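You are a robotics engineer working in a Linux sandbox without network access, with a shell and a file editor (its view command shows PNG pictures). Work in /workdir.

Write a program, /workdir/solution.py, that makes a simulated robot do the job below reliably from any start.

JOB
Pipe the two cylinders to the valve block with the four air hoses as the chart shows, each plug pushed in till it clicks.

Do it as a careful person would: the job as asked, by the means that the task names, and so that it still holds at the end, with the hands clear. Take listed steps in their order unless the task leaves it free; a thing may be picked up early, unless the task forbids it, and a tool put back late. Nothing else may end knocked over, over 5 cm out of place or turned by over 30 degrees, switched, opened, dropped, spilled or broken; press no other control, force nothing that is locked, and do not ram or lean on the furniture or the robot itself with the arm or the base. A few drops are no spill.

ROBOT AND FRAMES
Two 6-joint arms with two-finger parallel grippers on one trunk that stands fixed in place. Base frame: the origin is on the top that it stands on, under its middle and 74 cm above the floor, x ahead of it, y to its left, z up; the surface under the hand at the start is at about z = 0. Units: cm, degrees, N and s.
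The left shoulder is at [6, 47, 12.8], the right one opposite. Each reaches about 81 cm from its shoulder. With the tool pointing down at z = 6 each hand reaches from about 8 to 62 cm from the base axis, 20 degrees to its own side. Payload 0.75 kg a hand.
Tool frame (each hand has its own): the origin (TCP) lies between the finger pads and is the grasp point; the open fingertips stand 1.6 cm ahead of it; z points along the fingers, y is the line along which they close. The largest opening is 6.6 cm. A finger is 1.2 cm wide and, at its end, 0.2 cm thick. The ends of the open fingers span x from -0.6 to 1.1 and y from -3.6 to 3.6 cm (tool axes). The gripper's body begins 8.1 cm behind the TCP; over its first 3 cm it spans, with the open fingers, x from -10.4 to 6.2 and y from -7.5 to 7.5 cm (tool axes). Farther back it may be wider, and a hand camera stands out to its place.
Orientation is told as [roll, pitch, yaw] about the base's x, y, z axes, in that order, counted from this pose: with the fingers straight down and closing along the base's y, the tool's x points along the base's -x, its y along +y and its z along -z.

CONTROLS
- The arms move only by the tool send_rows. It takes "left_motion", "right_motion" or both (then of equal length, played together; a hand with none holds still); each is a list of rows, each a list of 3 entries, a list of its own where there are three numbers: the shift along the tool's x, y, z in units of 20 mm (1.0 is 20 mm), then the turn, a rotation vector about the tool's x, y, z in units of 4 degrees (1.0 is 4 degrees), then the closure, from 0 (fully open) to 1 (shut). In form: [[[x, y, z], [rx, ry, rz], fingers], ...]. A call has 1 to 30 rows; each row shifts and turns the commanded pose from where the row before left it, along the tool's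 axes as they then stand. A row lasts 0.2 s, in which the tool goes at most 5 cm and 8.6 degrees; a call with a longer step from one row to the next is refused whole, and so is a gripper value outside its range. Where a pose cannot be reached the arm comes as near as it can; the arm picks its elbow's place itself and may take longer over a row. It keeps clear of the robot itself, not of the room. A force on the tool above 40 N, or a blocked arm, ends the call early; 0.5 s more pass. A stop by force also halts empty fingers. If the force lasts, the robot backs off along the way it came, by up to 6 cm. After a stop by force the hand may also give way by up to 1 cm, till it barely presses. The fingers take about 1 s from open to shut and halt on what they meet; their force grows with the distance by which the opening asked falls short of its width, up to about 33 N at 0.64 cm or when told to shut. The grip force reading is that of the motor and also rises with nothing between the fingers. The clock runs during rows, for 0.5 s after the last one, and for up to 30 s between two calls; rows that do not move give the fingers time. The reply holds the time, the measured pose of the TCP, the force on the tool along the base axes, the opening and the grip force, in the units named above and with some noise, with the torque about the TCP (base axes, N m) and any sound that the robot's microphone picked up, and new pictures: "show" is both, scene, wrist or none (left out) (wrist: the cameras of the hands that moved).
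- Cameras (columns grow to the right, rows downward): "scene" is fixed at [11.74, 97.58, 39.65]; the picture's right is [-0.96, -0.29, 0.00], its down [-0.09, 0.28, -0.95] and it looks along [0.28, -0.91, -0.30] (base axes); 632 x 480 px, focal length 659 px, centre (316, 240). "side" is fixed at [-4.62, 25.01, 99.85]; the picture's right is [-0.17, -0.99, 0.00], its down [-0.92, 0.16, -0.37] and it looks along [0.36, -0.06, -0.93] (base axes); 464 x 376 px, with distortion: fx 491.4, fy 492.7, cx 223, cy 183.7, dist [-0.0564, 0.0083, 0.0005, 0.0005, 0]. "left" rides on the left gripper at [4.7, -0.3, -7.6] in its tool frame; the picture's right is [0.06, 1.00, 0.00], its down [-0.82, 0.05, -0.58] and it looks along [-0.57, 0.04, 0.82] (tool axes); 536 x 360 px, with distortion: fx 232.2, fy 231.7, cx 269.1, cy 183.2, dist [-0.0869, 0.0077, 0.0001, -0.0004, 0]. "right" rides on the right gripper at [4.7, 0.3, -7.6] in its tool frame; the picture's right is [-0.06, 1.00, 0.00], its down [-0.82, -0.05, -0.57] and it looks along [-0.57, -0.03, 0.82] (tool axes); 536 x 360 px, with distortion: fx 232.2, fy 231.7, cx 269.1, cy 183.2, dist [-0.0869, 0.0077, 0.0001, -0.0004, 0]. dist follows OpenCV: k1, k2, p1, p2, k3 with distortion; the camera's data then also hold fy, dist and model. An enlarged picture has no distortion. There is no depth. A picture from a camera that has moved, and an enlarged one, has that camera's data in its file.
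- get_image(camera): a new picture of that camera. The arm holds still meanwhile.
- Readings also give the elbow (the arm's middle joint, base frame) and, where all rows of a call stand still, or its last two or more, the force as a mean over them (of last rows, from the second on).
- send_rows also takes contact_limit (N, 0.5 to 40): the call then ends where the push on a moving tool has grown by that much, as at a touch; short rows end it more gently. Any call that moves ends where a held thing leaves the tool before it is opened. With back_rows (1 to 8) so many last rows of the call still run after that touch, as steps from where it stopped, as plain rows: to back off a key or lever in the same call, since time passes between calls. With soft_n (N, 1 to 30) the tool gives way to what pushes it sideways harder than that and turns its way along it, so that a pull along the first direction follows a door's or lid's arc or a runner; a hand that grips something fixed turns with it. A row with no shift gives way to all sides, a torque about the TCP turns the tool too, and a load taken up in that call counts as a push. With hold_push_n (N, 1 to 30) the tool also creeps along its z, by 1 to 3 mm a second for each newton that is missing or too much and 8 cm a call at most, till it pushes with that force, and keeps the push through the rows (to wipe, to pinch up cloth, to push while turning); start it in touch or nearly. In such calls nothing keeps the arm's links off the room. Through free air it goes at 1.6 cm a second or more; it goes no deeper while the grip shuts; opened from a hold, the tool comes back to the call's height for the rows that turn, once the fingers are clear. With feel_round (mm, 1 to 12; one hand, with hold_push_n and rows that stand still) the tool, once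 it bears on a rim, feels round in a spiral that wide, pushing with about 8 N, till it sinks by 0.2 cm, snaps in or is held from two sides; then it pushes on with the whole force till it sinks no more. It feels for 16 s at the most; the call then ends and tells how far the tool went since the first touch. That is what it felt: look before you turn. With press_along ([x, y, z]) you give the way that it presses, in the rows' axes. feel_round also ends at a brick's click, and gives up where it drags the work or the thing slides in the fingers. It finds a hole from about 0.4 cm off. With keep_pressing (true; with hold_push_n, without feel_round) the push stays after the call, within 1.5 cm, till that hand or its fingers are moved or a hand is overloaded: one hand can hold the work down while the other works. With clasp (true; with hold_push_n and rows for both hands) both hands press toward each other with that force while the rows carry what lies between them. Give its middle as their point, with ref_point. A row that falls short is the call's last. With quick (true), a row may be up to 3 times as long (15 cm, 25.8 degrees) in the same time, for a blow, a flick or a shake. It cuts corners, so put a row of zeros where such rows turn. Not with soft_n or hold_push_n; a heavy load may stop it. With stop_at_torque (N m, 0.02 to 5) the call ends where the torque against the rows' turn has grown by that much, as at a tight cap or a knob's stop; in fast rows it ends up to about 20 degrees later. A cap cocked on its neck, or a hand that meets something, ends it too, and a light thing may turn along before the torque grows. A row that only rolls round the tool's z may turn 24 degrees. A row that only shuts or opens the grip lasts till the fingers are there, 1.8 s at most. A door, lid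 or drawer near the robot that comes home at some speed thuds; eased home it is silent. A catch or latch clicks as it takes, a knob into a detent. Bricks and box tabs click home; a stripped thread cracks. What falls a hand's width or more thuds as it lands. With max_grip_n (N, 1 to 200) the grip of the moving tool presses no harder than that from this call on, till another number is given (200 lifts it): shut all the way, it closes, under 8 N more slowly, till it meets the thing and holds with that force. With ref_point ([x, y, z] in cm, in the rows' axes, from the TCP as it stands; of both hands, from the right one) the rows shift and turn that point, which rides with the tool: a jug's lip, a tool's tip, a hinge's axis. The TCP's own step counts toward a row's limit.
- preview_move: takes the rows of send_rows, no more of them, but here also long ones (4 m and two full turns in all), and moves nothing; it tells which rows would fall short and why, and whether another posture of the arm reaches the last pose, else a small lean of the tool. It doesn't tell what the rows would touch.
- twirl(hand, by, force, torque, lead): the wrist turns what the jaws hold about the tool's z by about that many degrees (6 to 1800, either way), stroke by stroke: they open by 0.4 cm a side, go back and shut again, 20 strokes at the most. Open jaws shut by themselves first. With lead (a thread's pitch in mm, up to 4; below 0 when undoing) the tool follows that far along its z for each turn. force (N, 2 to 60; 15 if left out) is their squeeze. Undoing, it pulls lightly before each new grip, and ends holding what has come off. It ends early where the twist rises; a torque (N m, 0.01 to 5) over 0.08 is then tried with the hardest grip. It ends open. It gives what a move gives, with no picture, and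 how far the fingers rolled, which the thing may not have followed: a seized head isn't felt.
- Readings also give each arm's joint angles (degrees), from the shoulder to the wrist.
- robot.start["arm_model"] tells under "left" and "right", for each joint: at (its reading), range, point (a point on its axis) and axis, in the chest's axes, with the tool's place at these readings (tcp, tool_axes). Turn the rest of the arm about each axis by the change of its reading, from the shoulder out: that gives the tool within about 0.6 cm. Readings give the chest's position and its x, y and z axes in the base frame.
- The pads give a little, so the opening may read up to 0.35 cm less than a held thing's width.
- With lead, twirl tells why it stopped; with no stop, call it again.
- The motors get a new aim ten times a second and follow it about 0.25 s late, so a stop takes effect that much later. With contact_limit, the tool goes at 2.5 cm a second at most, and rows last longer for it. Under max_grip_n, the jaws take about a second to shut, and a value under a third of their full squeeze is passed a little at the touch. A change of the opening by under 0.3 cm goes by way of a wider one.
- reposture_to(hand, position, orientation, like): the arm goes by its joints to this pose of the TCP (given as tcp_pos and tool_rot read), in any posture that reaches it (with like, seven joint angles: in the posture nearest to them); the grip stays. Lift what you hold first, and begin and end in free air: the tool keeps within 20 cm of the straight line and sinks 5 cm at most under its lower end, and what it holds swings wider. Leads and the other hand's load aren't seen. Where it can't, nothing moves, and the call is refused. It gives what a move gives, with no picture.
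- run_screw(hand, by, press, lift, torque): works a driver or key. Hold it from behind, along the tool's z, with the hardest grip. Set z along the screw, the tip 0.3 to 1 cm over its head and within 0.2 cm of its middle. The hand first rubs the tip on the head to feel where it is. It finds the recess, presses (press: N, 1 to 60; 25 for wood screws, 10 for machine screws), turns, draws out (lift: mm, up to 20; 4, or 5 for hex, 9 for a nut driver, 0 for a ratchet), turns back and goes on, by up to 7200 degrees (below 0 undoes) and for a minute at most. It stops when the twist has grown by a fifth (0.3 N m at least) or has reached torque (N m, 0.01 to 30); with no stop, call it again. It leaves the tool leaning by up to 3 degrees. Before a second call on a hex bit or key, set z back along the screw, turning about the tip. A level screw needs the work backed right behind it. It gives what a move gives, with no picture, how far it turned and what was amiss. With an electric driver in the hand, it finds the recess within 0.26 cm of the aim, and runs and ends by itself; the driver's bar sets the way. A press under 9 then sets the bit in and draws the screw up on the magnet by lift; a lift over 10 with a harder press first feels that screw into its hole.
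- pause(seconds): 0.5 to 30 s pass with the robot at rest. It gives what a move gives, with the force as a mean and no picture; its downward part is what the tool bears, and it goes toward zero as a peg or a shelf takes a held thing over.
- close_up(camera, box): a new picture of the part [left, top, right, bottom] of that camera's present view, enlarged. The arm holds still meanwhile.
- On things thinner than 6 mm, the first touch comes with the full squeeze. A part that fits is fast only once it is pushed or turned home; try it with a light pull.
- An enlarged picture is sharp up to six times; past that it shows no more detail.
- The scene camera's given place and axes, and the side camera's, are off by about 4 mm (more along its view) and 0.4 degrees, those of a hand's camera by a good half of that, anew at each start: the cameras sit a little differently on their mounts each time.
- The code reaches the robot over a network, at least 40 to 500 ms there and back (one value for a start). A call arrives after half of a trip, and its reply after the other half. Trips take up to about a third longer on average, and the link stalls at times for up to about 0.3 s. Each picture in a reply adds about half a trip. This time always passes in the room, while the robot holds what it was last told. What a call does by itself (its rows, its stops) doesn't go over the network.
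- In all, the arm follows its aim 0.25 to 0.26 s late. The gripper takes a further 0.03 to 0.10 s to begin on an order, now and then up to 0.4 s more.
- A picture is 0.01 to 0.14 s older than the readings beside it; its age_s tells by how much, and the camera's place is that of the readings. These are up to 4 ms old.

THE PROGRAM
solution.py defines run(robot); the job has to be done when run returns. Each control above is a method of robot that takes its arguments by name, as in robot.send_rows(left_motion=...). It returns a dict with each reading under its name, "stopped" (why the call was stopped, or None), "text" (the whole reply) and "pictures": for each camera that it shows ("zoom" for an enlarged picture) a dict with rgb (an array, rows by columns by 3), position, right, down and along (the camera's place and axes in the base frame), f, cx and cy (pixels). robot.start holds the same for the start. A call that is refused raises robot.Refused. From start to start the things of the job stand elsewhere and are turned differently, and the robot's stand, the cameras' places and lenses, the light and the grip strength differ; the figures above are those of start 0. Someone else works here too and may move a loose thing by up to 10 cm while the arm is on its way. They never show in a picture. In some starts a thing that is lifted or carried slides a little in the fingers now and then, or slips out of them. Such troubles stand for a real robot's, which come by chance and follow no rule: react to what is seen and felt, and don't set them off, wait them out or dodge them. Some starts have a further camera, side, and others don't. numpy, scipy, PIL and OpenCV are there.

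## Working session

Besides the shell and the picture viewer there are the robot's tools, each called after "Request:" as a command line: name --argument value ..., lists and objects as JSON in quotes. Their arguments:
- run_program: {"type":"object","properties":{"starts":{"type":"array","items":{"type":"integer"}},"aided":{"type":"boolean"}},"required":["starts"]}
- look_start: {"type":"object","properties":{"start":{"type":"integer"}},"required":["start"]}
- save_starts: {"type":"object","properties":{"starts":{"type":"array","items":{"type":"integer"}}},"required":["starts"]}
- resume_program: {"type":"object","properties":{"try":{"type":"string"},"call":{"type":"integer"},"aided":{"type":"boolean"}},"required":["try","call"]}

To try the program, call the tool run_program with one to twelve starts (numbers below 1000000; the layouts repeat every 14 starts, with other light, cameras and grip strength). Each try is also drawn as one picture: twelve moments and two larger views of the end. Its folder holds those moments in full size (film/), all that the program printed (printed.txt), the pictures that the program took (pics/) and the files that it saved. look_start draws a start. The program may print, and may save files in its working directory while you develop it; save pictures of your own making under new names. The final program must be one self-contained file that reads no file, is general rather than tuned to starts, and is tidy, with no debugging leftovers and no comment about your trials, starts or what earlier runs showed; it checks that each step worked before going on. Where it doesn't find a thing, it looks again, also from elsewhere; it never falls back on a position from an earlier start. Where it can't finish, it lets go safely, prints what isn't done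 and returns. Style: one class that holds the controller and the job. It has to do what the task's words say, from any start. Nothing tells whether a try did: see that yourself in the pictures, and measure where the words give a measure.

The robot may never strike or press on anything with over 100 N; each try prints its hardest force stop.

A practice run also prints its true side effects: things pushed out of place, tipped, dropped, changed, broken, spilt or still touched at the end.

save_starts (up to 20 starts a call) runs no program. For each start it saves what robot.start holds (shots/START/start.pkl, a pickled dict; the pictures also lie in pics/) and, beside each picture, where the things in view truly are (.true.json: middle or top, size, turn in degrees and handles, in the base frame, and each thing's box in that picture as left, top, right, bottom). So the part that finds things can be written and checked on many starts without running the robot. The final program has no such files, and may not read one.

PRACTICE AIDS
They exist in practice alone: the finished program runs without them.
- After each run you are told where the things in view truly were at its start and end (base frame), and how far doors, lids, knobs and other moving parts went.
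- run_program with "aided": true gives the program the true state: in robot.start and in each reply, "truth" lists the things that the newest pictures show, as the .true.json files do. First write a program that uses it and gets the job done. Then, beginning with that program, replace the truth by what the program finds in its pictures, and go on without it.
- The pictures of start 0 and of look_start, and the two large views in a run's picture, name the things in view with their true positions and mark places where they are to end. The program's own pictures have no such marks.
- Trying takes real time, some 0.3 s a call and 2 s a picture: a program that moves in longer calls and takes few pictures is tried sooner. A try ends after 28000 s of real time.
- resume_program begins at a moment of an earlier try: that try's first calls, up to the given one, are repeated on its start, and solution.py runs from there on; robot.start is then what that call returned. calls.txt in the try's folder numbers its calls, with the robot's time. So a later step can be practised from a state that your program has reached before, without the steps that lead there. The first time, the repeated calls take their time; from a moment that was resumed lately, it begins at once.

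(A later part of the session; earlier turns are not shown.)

Request:
run_program --starts '[10,94,38,66,28,0,60,67,5,24,52,108]' --aided true

```text
start 10: the program ran to its end; ended at 245 s after 161 calls; force stops 0; side effects: none; picture: runs/052_start10/film.png
truly, at the start (base frame, cm): blue air hose middle [47.8, 4.8, 0.3]; blue hose plug middle [47.9, 25.8, 0.6], turned 179.0 degrees; blue hose plug middle [47.9, -16.2, 0.6], turned 0.0 degrees; yellow air hose middle [42.2, 22.7, 0.3]; yellow hose plug middle [47.0, 43.0, 0.6], turned -11.0 degrees; yellow hose plug middle [39.3, 2.1, 0.6], turned -178.0 degrees; red air hose middle [52.8, 20.4, 0.4]; red hose plug middle [55.3, 41.1, 0.7], turned 176.0 degrees; red hose plug middle [50.8, -0.2, 0.7], turned -4.0 degrees; black air hose middle [42.8, 23.6, 0.3]; black hose plug middle [41.9, 44.5, 0.6], turned 180.0 degrees; black hose plug middle [44.3, 2.7, 0.6], turned -4.0 degrees; red fuse middle [30.8, -22.8, 1.9], turned -90.0 degrees; plug-in relay middle [36.8, -22.8, 2.0], turned -90.0 degrees; terminal plug middle [24.8, -26.0, 1.7], turned -90.0 degrees; yellow fuse middle [30.8, -27.6, 1.9], turned -90.0 degrees
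truly, at the end (base frame, cm): blue air hose middle [47.1, 6.3, 0.3]; blue hose plug middle [48.0, 27.2, 0.7], turned -5.0 degrees; blue hose plug middle [47.2, -14.6, 0.7], turned 180.0 degrees; yellow air hose middle [41.8, 23.0, 0.4]; yellow hose plug middle [45.9, 43.6, 0.7], turned -11.0 degrees; yellow hose plug middle [38.9, 2.3, 0.6], turned 179.0 degrees; red air hose middle [43.8, 10.4, 1.0]; red hose plug middle [52.6, 17.8, 0.7], turned 79.0 degrees; red hose plug middle [43.0, 12.0, 0.7], turned 143.0 degrees; black air hose middle [40.2, 23.9, 0.5]; black hose plug middle [36.4, 44.2, 0.7], turned -160.0 degrees; black hose plug middle [40.3, 3.1, 0.7], turned 0.0 degrees; power converter middle [30.8, -37.2, 1.8], turned -90.0 degrees; terminal plug middle [24.8, -34.0, 1.7], turned -90.0 degrees; logic card middle [30.8, -32.4, 2.3], turned -90.0 degrees; plug-in relay middle [36.8, -37.2, 2.0], turned -90.0 degrees
    > TROUBLE the chart has slipped in the fingers
DONE

start 94: the program ran to its end; ended at 257 s after 170 calls; force stops 0; side effects: none; picture: runs/052_start94/film.png
truly, at the start (base frame, cm): blue air hose middle [47.8, 4.8, 0.3]; blue hose plug middle [47.9, 25.8, 0.6], turned 179.0 degrees; blue hose plug middle [47.9, -16.2, 0.6], turned 0.0 degrees; yellow air hose middle [42.2, 22.7, 0.3]; yellow hose plug middle [47.0, 43.0, 0.6], turned -11.0 degrees; yellow hose plug middle [39.3, 2.1, 0.6], turned -178.0 degrees; red air hose middle [52.8, 20.4, 0.4]; red hose plug middle [55.3, 41.1, 0.7], turned 176.0 degrees; red hose plug middle [50.8, -0.2, 0.7], turned -4.0 degrees; black air hose middle [42.8, 23.6, 0.3]; black hose plug middle [41.9, 44.5, 0.6], turned 180.0 degrees; black hose plug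 middle [44.3, 2.7, 0.6], turned -4.0 degrees; red fuse middle [30.8, -22.8, 1.9], turned -90.0 degrees; plug-in relay middle [36.8, -22.8, 2.0], turned -90.0 degrees; terminal plug middle [24.8, -26.0, 1.7], turned -90.0 degrees; yellow fuse middle [30.8, -27.6, 1.9], turned -90.0 degrees
truly, at the end (base frame, cm): blue air hose middle [46.9, 4.9, 0.3]; blue hose plug middle [48.0, 25.9, 0.7], turned -9.0 degrees; blue hose plug middle [47.4, -16.0, 0.7], turned -177.0 degrees; yellow air hose middle [41.7, 22.8, 0.3]; yellow hose plug middle [46.6, 43.1, 0.7], turned -19.0 degrees; yellow hose plug middle [39.2, 2.1, 0.6], turned -179.0 degrees; red air hose middle [47.1, 12.4, 1.0]; red hose plug middle [47.8, 29.4, 0.7], turned -141.0 degrees; red hose plug middle [41.3, 11.7, 0.7], turned 178.0 degrees; black air hose middle [41.5, 24.0, 0.3]; black hose plug middle [42.1, 45.0, 0.7], turned 178.0 degrees; black hose plug middle [40.5, 3.1, 0.7], turned 0.0 degrees; terminal plug middle [24.8, -34.0, 1.7], turned -90.0 degrees; power converter middle [30.8, -37.2, 1.8], turned -90.0 degrees; logic card middle [30.8, -32.4, 2.3], turned -90.0 degrees; plug-in relay middle [36.8, -37.2, 2.0], turned -90.0 degrees
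    > TROUBLE the chart has slipped in the fingers
DONE

start 38: the program ran to its end; ended at 280 s after 167 calls; force stops 0; side effects: none; picture: runs/052_start38/film.png
truly, at the start (base frame, cm): blue air hose middle [47.8, 4.8, 0.3]; blue hose plug middle [48.0, 25.8, 0.6], turned 179.0 degrees; blue hose plug middle [47.9, -16.2, 0.6], turned 0.0 degrees; yellow air hose middle [42.2, 22.7, 0.3]; yellow hose plug middle [47.0, 43.0, 0.6], turned -11.0 degrees; yellow hose plug middle [39.3, 2.1, 0.6], turned -178.0 degrees; red air hose middle [52.8, 20.4, 0.4]; red hose plug middle [55.3, 41.1, 0.7], turned 176.0 degrees; red hose plug middle [50.8, -0.3, 0.7], turned -4.0 degrees; black air hose middle [42.8, 23.5, 0.3]; black hose plug middle [41.9, 44.5, 0.6], turned 180.0 degrees; black hose plug middle [44.3, 2.7, 0.6], turned -4.0 degrees; red fuse middle [30.8, -22.8, 1.9], turned -90.0 degrees; plug-in relay middle [36.8, -22.8, 2.0], turned -90.0 degrees; terminal plug middle [24.8, -26.0, 1.7], turned -90.0 degrees; yellow fuse middle [30.8, -27.6, 1.9], turned -90.0 degrees
truly, at the end (base frame, cm): blue air hose middle [46.1, 6.3, 0.3]; blue hose plug middle [48.7, 27.1, 0.7], turned -10.0 degrees; blue hose plug middle [43.8, -14.5, 0.7], turned -5.0 degrees; yellow air hose middle [41.7, 22.8, 0.3]; yellow hose plug middle [47.0, 43.0, 0.7], turned -21.0 degrees; yellow hose plug middle [39.1, 2.1, 0.6], turned -178.0 degrees; red air hose middle [48.9, 14.1, 0.9]; red hose plug middle [46.3, 31.1, 0.7], turned -117.0 degrees; red hose plug middle [41.7, 7.0, 0.7], turned -156.0 degrees; black air hose middle [41.5, 24.3, 0.3]; black hose plug middle [42.3, 45.3, 0.7], turned -2.0 degrees; black hose plug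 middle [40.4, 3.4, 0.7], turned -178.0 degrees; terminal plug middle [24.8, -34.0, 1.7], turned -90.0 degrees; power converter middle [30.8, -37.2, 1.8], turned -90.0 degrees; logic card middle [30.8, -32.4, 2.3], turned -90.0 degrees; plug-in relay middle [36.8, -37.2, 2.0], turned -90.0 degrees
    > TROUBLE the chart has slipped in the fingers
DONE

start 66: the program ran to its end; ended at 239 s after 158 calls; force stops 0; side effects: none; picture: runs/052_start66/film.png
truly, at the start (base frame, cm): blue air hose middle [47.8, 4.8, 0.3]; blue hose plug middle [47.9, 25.8, 0.6], turned 179.0 degrees; blue hose plug middle [47.9, -16.2, 0.6], turned 0.0 degrees; yellow air hose middle [42.2, 22.7, 0.3]; yellow hose plug middle [47.0, 43.0, 0.6], turned -11.0 degrees; yellow hose plug middle [39.3, 2.1, 0.6], turned -178.0 degrees; red air hose middle [52.8, 20.4, 0.4]; red hose plug middle [55.3, 41.1, 0.7], turned 176.0 degrees; red hose plug middle [50.8, -0.2, 0.7], turned -4.0 degrees; black air hose middle [42.8, 23.6, 0.3]; black hose plug middle [41.9, 44.5, 0.6], turned 180.0 degrees; black hose plug middle [44.3, 2.7, 0.6], turned -4.0 degrees; plug-in relay middle [36.8, -22.8, 2.0], turned -90.0 degrees; red fuse middle [30.8, -22.8, 1.9], turned -90.0 degrees; plug-in relay middle [36.8, -27.6, 2.0], turned -90.0 degrees; yellow fuse middle [30.8, -27.6, 1.9], turned -90.0 degrees
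truly, at the end (base frame, cm): blue air hose middle [46.1, 2.9, 0.3]; blue hose plug middle [47.5, 23.7, 0.6], turned -3.0 degrees; blue hose plug middle [47.9, -17.6, 0.7], turned -167.0 degrees; yellow air hose middle [41.8, 22.8, 0.3]; yellow hose plug middle [47.1, 43.0, 0.7], turned -15.0 degrees; yellow hose plug middle [39.1, 2.2, 0.6], turned -178.0 degrees; red air hose middle [48.7, 13.0, 0.5]; red hose plug middle [47.1, 26.7, 0.6], turned -109.0 degrees; red hose plug middle [41.4, 16.2, 0.7], turned 168.0 degrees; black air hose middle [41.7, 23.9, 0.3]; black hose plug middle [43.1, 44.8, 0.7], turned -6.0 degrees; black hose plug middle [40.5, 3.0, 0.7], turned 1.0 degrees; terminal plug middle [24.8, -34.0, 1.7], turned -90.0 degrees; power converter middle [30.8, -37.2, 1.8], turned -90.0 degrees; logic card middle [30.8, -32.4, 2.3], turned -90.0 degrees; plug-in relay middle [36.8, -37.2, 2.0], turned -90.0 degrees
    > TROUBLE the chart has slipped in the fingers
DONE

start 28: the program ran to its end; ended at 229 s after 150 calls; force stops 0; side effects: none; picture: runs/052_start28/film.png
truly, at the start (base frame, cm): blue air hose middle [42.7, 6.4, 0.3]; blue hose plug middle [43.2, 27.4, 0.6], turned 179.0 degrees; blue hose plug middle [42.2, -14.6, 0.6], turned 0.0 degrees; yellow air hose middle [38.1, 21.1, 0.3]; yellow hose plug middle [39.2, 42.0, 0.6], turned -4.0 degrees; yellow hose plug middle [36.8, 0.2, 0.6], turned 177.0 degrees; red air hose middle [48.9, 21.5, 0.4]; red hose plug middle [51.7, 42.2, 0.7], turned -12.0 degrees; red hose plug middle [46.3, 0.8, 0.6], turned 175.0 degrees; black air hose middle [41.3, 12.6, 0.5]; black hose plug middle [40.8, 33.6, 0.6], turned -180.0 degrees; black hose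 plug middle [45.4, -7.7, 0.6], turned 19.0 degrees; plug-in relay middle [31.8, -37.2, 2.0], turned -90.0 degrees; relay unit chassis middle [30.3, -56.0, 4.1], turned -90.0 degrees; plug-in relay middle [31.8, -32.4, 2.0], turned -90.0 degrees; power converter middle [25.8, -37.2, 1.8], turned -90.0 degrees
truly, at the end (base frame, cm): blue air hose middle [42.7, 6.4, 0.3]; blue hose plug middle [43.2, 27.4, 0.7], turned 179.0 degrees; blue hose plug middle [42.3, -14.6, 0.7], turned -1.0 degrees; yellow air hose middle [38.0, 21.1, 0.3]; yellow hose plug middle [39.2, 42.0, 0.7], turned -6.0 degrees; yellow hose plug middle [36.9, 0.1, 0.7], turned 177.0 degrees; red air hose middle [41.5, 12.3, 1.3]; red hose plug middle [39.3, 30.2, 0.7], turned -5.0 degrees; red hose plug middle [43.5, 8.6, 0.9], turned 88.0 degrees; black air hose middle [41.3, 12.6, 0.4]; black hose plug middle [40.5, 33.6, 0.6], turned -179.0 degrees; black hose plug middle [45.0, -7.8, 0.7], turned 17.0 degrees; power converter middle [25.8, -37.2, 1.8], turned -90.0 degrees; plug-in relay middle [31.8, -37.2, 2.0], turned -90.0 degrees; logic card middle [25.8, -32.4, 2.3], turned -90.0 degrees; terminal plug middle [19.8, -34.0, 1.7], turned -90.0 degrees
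    > TROUBLE the chart has slipped in the fingers
DONE

start 0: the program ran to its end; ended at 244 s after 134 calls; force stops 0; side effects: none; picture: runs/052_start0/film.png
truly, at the start (base frame, cm): blue air hose middle [42.6, 6.4, 0.3]; blue hose plug middle [43.2, 27.4, 0.6], turned 179.0 degrees; blue hose plug middle [42.2, -14.5, 0.6], turned 0.0 degrees; yellow air hose middle [38.0, 21.1, 0.3]; yellow hose plug middle [39.2, 42.0, 0.6], turned -4.0 degrees; yellow hose plug middle [36.8, 0.2, 0.6], turned 177.0 degrees; red air hose middle [48.9, 21.5, 0.4]; red hose plug middle [51.7, 42.2, 0.7], turned -12.0 degrees; red hose plug middle [46.3, 0.8, 0.6], turned 175.0 degrees; black air hose middle [41.3, 12.7, 0.5]; black hose plug middle [40.7, 33.6, 0.6], turned -180.0 degrees; black hose plug middle [45.4, -7.7, 0.6], turned 19.0 degrees; air line chart middle [58.2, 15.1, 13.3], turned -90.0 degrees; plug-in relay middle [31.8, -22.8, 2.0], turned -90.0 degrees; red fuse middle [25.8, -22.8, 1.9], turned -90.0 degrees; terminal plug middle [19.8, -26.0, 1.7], turned -90.0 degrees
truly, at the end (base frame, cm): blue air hose middle [42.9, 5.9, 0.3]; blue hose plug middle [41.7, 26.7, 0.7], turned -174.0 degrees; blue hose plug middle [45.9, -14.7, 0.7], turned 13.0 degrees; yellow air hose middle [37.8, 21.0, 0.3]; yellow hose plug middle [38.2, 41.9, 0.7], turned 1.0 degrees; yellow hose plug middle [35.9, 0.1, 0.6], turned 173.0 degrees; red air hose middle [42.5, 13.6, 1.4]; red hose plug middle [41.7, 31.5, 0.7], turned 10.0 degrees; red hose plug middle [36.4, -2.5, 1.0], turned -174.0 degrees; black air hose middle [41.2, 12.6, 0.4]; black hose plug middle [40.2, 33.6, 0.7], turned -180.0 degrees; black hose plug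 middle [45.0, -7.8, 0.7], turned 16.0 degrees; power converter middle [25.8, -37.2, 1.8], turned -90.0 degrees; plug-in relay middle [31.8, -37.2, 2.0], turned -90.0 degrees; logic card middle [25.8, -32.4, 2.3], turned -90.0 degrees; terminal plug middle [19.8, -34.0, 1.7], turned -90.0 degrees
    > TROUBLE the chart has slipped in the fingers
DONE

start 60: the program ran to its end; ended at 246 s after 148 calls; force stops 0; side effects: none; picture: runs/052_start60/film.png
truly, at the start (base frame, cm): blue air hose middle [41.7, 24.6, 0.5]; blue hose plug middle [38.6, 45.0, 0.7], turned 14.0 degrees; blue hose plug middle [38.8, 4.2, 0.7], turned 168.0 degrees; yellow air hose middle [39.7, 7.8, 0.4]; yellow hose plug middle [34.8, 27.7, 0.6], turned 26.0 degrees; yellow hose plug middle [40.5, -13.1, 0.6], turned -179.0 degrees; red air hose middle [47.7, 21.4, 0.4]; red hose plug middle [50.6, 42.0, 0.7], turned 176.0 degrees; red hose plug middle [45.5, 0.7, 0.6], turned -5.0 degrees; black air hose middle [38.0, 13.6, 0.4]; black hose plug middle [46.9, 32.2, 0.7], turned 147.0 degrees; black hose plug middle [36.0, -6.6, 0.6], turned 7.0 degrees; plug-in relay middle [31.8, -22.8, 2.0], turned -90.0 degrees; red fuse middle [25.8, -22.8, 1.9], turned -90.0 degrees; terminal plug middle [19.8, -26.0, 1.7], turned -90.0 degrees; plug-in relay middle [31.8, -27.6, 2.0], turned -90.0 degrees
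truly, at the end (base frame, cm): blue air hose middle [40.4, 24.9, 0.5]; blue hose plug middle [37.9, 45.1, 0.7], turned 20.0 degrees; blue hose plug middle [35.0, 5.5, 0.7], turned 160.0 degrees; yellow air hose middle [39.3, 7.8, 0.4]; yellow hose plug middle [36.0, 28.5, 0.7], turned 13.0 degrees; yellow hose plug middle [40.3, -13.1, 0.7], turned -179.0 degrees; red air hose middle [44.8, 13.3, 1.3]; red hose plug middle [43.0, 31.9, 0.7], turned -163.0 degrees; red hose plug middle [37.6, 7.5, 0.7], turned -160.0 degrees; black air hose middle [37.1, 15.6, 0.5]; black hose plug middle [42.4, 36.0, 0.6], turned 172.0 degrees; black hose plug middle [33.5, -4.9, 0.6], turned -1.0 degrees; power converter middle [25.8, -37.2, 1.8], turned -90.0 degrees; logic card middle [25.8, -32.4, 2.3], turned -90.0 degrees; plug-in relay middle [31.8, -37.2, 2.0], turned -90.0 degrees; terminal plug middle [19.8, -34.0, 1.7], turned -90.0 degrees
    > TROUBLE the chart has slipped in the fingers
DONE

start 67: the program ran to its end; ended at 219 s after 143 calls; force stops 0; side effects: none; picture: runs/052_start67/film.png
truly, at the start (base frame, cm): blue air hose middle [44.1, 6.8, 0.3]; blue hose plug middle [43.0, 27.7, 0.6], turned -177.0 degrees; blue hose plug middle [45.4, -14.2, 0.6], turned 3.0 degrees; yellow air hose middle [35.5, 14.9, 1.4]; yellow hose plug middle [31.8, 34.9, 1.9], turned -104.0 degrees; yellow hose plug middle [36.7, -5.9, 0.6], turned 0.0 degrees; red air hose middle [47.7, 21.4, 0.4]; red hose plug middle [50.2, 42.1, 0.7], turned -16.0 degrees; red hose plug middle [45.5, 0.7, 0.7], turned 173.0 degrees; black air hose middle [38.0, 23.2, 0.3]; black hose plug middle [36.0, 44.1, 0.6], turned -171.0 degrees; black hose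 plug middle [40.0, 2.3, 0.6], turned 5.0 degrees; plug-in relay middle [31.8, -37.2, 2.0], turned -90.0 degrees; relay unit chassis middle [30.3, -56.0, 4.1], turned -90.0 degrees; plug-in relay middle [31.8, -32.4, 2.0], turned -90.0 degrees; main board middle [43.8, -30.0, 2.5], turned -90.0 degrees
truly, at the end (base frame, cm): blue air hose middle [43.4, 7.8, 0.3]; blue hose plug middle [43.0, 28.8, 0.6], turned -1.0 degrees; blue hose plug middle [45.0, -13.1, 0.7], turned -173.0 degrees; yellow air hose middle [35.3, 17.0, 0.4]; yellow hose plug middle [32.0, 37.5, 1.4], turned -161.0 degrees; yellow hose plug middle [36.4, -3.9, 0.7], turned 1.0 degrees; red air hose middle [45.1, 11.9, 1.3]; red hose plug middle [44.2, 30.7, 0.8], turned -164.0 degrees; red hose plug middle [38.6, 7.6, 0.7], turned -167.0 degrees; black air hose middle [37.0, 23.8, 0.3]; black hose plug middle [36.5, 44.7, 0.7], turned 9.0 degrees; black hose plug middle [38.5, 3.0, 0.7], turned -169.0 degrees; power converter middle [25.8, -37.2, 1.8], turned -90.0 degrees; plug-in relay middle [31.8, -37.2, 2.0], turned -90.0 degrees; logic card middle [25.8, -32.4, 2.3], turned -90.0 degrees; terminal plug middle [19.8, -34.0, 1.7], turned -90.0 degrees
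    > TROUBLE the chart has slipped in the fingers
DONE

start 5: the program ran to its end; ended at 286 s after 159 calls; force stops 0; side effects: none; picture: runs/052_start5/film.png
truly, at the start (base frame, cm): blue air hose middle [47.0, 8.8, 0.4]; blue hose plug middle [42.5, 29.0, 0.6], turned -158.0 degrees; blue hose plug middle [52.3, -11.0, 0.7], turned 14.0 degrees; yellow air hose middle [36.9, 22.0, 0.3]; yellow hose plug middle [37.1, 43.0, 0.6], turned -1.0 degrees; yellow hose plug middle [36.5, 1.0, 0.6], turned 179.0 degrees; red air hose middle [46.2, 20.1, 0.3]; red hose plug middle [45.8, 41.0, 0.6], turned 2.0 degrees; red hose plug middle [46.4, -0.9, 0.6], turned -179.0 degrees; black air hose middle [40.4, 20.5, 0.3]; black hose plug middle [40.6, 41.4, 0.7], turned 179.0 degrees; black hose plug middle [40.1, -0.5, 0.7], turned -1.0 degrees; plug-in relay middle [31.8, -37.2, 2.0], turned -90.0 degrees; relay unit chassis middle [30.3, -56.0, 4.1], turned -90.0 degrees; plug-in relay middle [31.8, -32.4, 2.0], turned -90.0 degrees; power converter middle [25.8, -37.2, 1.8], turned -90.0 degrees
truly, at the end (base frame, cm): blue air hose middle [44.2, 6.6, 1.1]; blue hose plug middle [41.7, -3.5, 0.7], turned -169.0 degrees; blue hose plug middle [47.1, -2.2, 0.8], turned 155.0 degrees; yellow air hose middle [35.9, 19.7, 0.3]; yellow hose plug middle [37.0, 40.7, 0.7], turned -5.0 degrees; yellow hose plug middle [36.0, -1.2, 0.6], turned -177.0 degrees; red air hose middle [45.7, 19.9, 0.3]; red hose plug middle [45.8, 40.9, 0.7], turned 1.0 degrees; red hose plug middle [44.0, -1.0, 0.7], turned 172.0 degrees; black air hose middle [37.3, 13.0, 0.3]; black hose plug middle [39.1, 33.6, 0.7], turned -12.0 degrees; black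 hose plug middle [41.5, -7.0, 0.7], turned -155.0 degrees; power converter middle [25.8, -37.2, 1.8], turned -90.0 degrees; logic card middle [25.8, -32.4, 2.3], turned -90.0 degrees; plug-in relay middle [31.8, -37.2, 2.0], turned -90.0 degrees; terminal plug middle [19.8, -34.0, 1.7], turned -90.0 degrees
    > TROUBLE the chart has slipped in the fingers
    > TROUBLE the hose could not be taken
    > TROUBLE the hose could not be taken
DONE

start 24: the program ran to its end; ended at 164 s after 138 calls; force stops 0; side effects: none; picture: runs/052_start24/film.png
truly, at the start (base frame, cm): blue air hose middle [47.8, 4.8, 0.3]; blue hose plug middle [48.0, 25.8, 0.6], turned 179.0 degrees; blue hose plug middle [47.9, -16.2, 0.6], turned 0.0 degrees; yellow air hose middle [42.2, 22.7, 0.3]; yellow hose plug middle [47.0, 43.0, 0.6], turned -11.0 degrees; yellow hose plug middle [39.3, 2.1, 0.6], turned -178.0 degrees; red air hose middle [52.8, 20.4, 0.4]; red hose plug middle [55.3, 41.1, 0.7], turned 176.0 degrees; red hose plug middle [50.8, -0.3, 0.7], turned -4.0 degrees; black air hose middle [42.8, 23.5, 0.3]; black hose plug middle [41.9, 44.5, 0.6], turned 180.0 degrees; black hose plug middle [44.3, 2.7, 0.6], turned -4.0 degrees; plug-in relay middle [36.8, -37.2, 2.0], turned -90.0 degrees; relay unit chassis middle [35.3, -56.0, 4.1], turned -90.0 degrees; power converter middle [30.8, -37.2, 1.8], turned -90.0 degrees; plug-in relay middle [36.8, -32.4, 2.0], turned -90.0 degrees
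truly, at the end (base frame, cm): blue air hose middle [46.4, 5.9, 0.3]; blue hose plug middle [48.2, 26.8, 0.7], turned -6.0 degrees; blue hose plug middle [43.1, -14.8, 0.7], turned 168.0 degrees; yellow air hose middle [41.7, 23.0, 0.3]; yellow hose plug middle [45.7, 43.5, 0.7], turned -12.0 degrees; yellow hose plug middle [39.0, 2.3, 0.7], turned 177.0 degrees; red air hose middle [48.6, 16.7, 1.1]; red hose plug middle [48.8, 34.8, 0.7], turned -122.0 degrees; red hose plug middle [42.2, 1.3, 0.6], turned -79.0 degrees; black air hose middle [41.8, 24.3, 0.3]; black hose plug middle [43.1, 45.3, 0.7], turned 174.0 degrees; black hose plug middle [40.5, 3.4, 0.7], turned -5.0 degrees; terminal plug middle [24.8, -34.0, 1.7], turned -90.0 degrees; power converter middle [30.8, -37.2, 1.8], turned -90.0 degrees; logic card middle [30.8, -32.4, 2.3], turned -90.0 degrees; plug-in relay middle [36.8, -37.2, 2.0], turned -90.0 degrees
    > TROUBLE stopped in row 1 (right hand): the arm was blocked; the commanded pose is now the measured one
DONE

start 52: the program ran to its end; ended at 146 s after 113 calls; force stops 0; side effects: none; picture: runs/052_start52/film.png
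truly, at the start (base frame, cm): blue air hose middle [47.8, 4.8, 0.3]; blue hose plug middle [47.9, 25.8, 0.6], turned 179.0 degrees; blue hose plug middle [47.9, -16.2, 0.6], turned 0.0 degrees; yellow air hose middle [42.2, 22.7, 0.3]; yellow hose plug middle [47.0, 43.0, 0.6], turned -11.0 degrees; yellow hose plug middle [39.3, 2.1, 0.6], turned -178.0 degrees; red air hose middle [52.8, 20.4, 0.4]; red hose plug middle [55.3, 41.1, 0.7], turned 176.0 degrees; red hose plug middle [50.8, -0.2, 0.7], turned -4.0 degrees; black air hose middle [42.8, 23.6, 0.3]; black hose plug middle [41.9, 44.5, 0.6], turned 180.0 degrees; black hose plug middle [44.3, 2.7, 0.6], turned -4.0 degrees; red fuse middle [30.8, -22.8, 1.9], turned -90.0 degrees; plug-in relay middle [36.8, -22.8, 2.0], turned -90.0 degrees; terminal plug middle [24.8, -26.0, 1.7], turned -90.0 degrees; yellow fuse middle [30.8, -27.6, 1.9], turned -90.0 degrees
truly, at the end (base frame, cm): blue air hose middle [47.3, 6.1, 0.3]; blue hose plug middle [48.3, 27.1, 0.7], turned -4.0 degrees; blue hose plug middle [47.4, -14.8, 0.7], turned -179.0 degrees; yellow air hose middle [41.4, 22.8, 0.4]; yellow hose plug middle [44.0, 43.5, 0.7], turned -3.0 degrees; yellow hose plug middle [38.5, 2.1, 0.6], turned -179.0 degrees; red air hose middle [48.5, 17.5, 1.3]; red hose plug middle [49.9, 36.7, 0.8], turned -164.0 degrees; red hose plug middle [42.0, 5.2, 0.7], turned -109.0 degrees; black air hose middle [41.4, 24.0, 0.3]; black hose plug middle [42.6, 44.9, 0.7], turned -2.0 degrees; black hose plug middle [39.7, 3.1, 0.6], turned -177.0 degrees; terminal plug middle [24.8, -34.0, 1.7], turned -90.0 degrees; power converter middle [30.8, -37.2, 1.8], turned -90.0 degrees; logic card middle [30.8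, -32.4, 2.3], turned -90.0 degrees; plug-in relay middle [36.8, -37.2, 2.0], turned -90.0 degrees
DONE

start 108: the program ran to its end; ended at 151 s after 104 calls; force stops 0; side effects: none; picture: runs/052_start108/film.png
truly, at the start (base frame, cm): blue air hose middle [47.8, 4.8, 0.3]; blue hose plug middle [48.0, 25.8, 0.6], turned 179.0 degrees; blue hose plug middle [47.9, -16.2, 0.6], turned 0.0 degrees; yellow air hose middle [42.2, 22.7, 0.3]; yellow hose plug middle [47.0, 43.0, 0.6], turned -11.0 degrees; yellow hose plug middle [39.3, 2.1, 0.6], turned -178.0 degrees; red air hose middle [52.8, 20.4, 0.4]; red hose plug middle [55.3, 41.1, 0.7], turned 176.0 degrees; red hose plug middle [50.8, -0.3, 0.7], turned -4.0 degrees; black air hose middle [42.8, 23.5, 0.3]; black hose plug middle [41.9, 44.5, 0.6], turned 180.0 degrees; black hose plug middle [44.3, 2.7, 0.6], turned -4.0 degrees; plug-in relay middle [36.8, -22.8, 2.0], turned -90.0 degrees; red fuse middle [30.8, -22.8, 1.9], turned -90.0 degrees; plug-in relay middle [36.8, -27.6, 2.0], turned -90.0 degrees; yellow fuse middle [30.8, -27.6, 1.9], turned -90.0 degrees
truly, at the end (base frame, cm): blue air hose middle [47.2, 6.1, 0.3]; blue hose plug middle [48.6, 27.0, 0.7], turned 174.0 degrees; blue hose plug middle [47.5, -14.8, 0.7], turned 8.0 degrees; yellow air hose middle [41.0, 22.8, 0.4]; yellow hose plug middle [44.2, 43.5, 0.6], turned -6.0 degrees; yellow hose plug middle [38.4, 2.1, 0.6], turned 180.0 degrees; red air hose middle [44.5, 16.1, 1.0]; red hose plug middle [51.3, 31.7, 0.7], turned 132.0 degrees; red hose plug middle [41.7, 5.8, 0.7], turned -123.0 degrees; black air hose middle [41.1, 25.3, 0.3]; black hose plug middle [42.5, 46.3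, 0.7], turned -2.0 degrees; black hose plug middle [39.7, 4.4, 0.6], turned -178.0 degrees; power converter middle [30.8, -37.2, 1.8], turned -90.0 degrees; terminal plug middle [24.8, -34.0, 1.7], turned -90.0 degrees; logic card middle [30.8, -32.4, 2.3], turned -90.0 degrees; plug-in relay middle [36.8, -37.2, 2.0], turned -90.0 degrees
DONE
```

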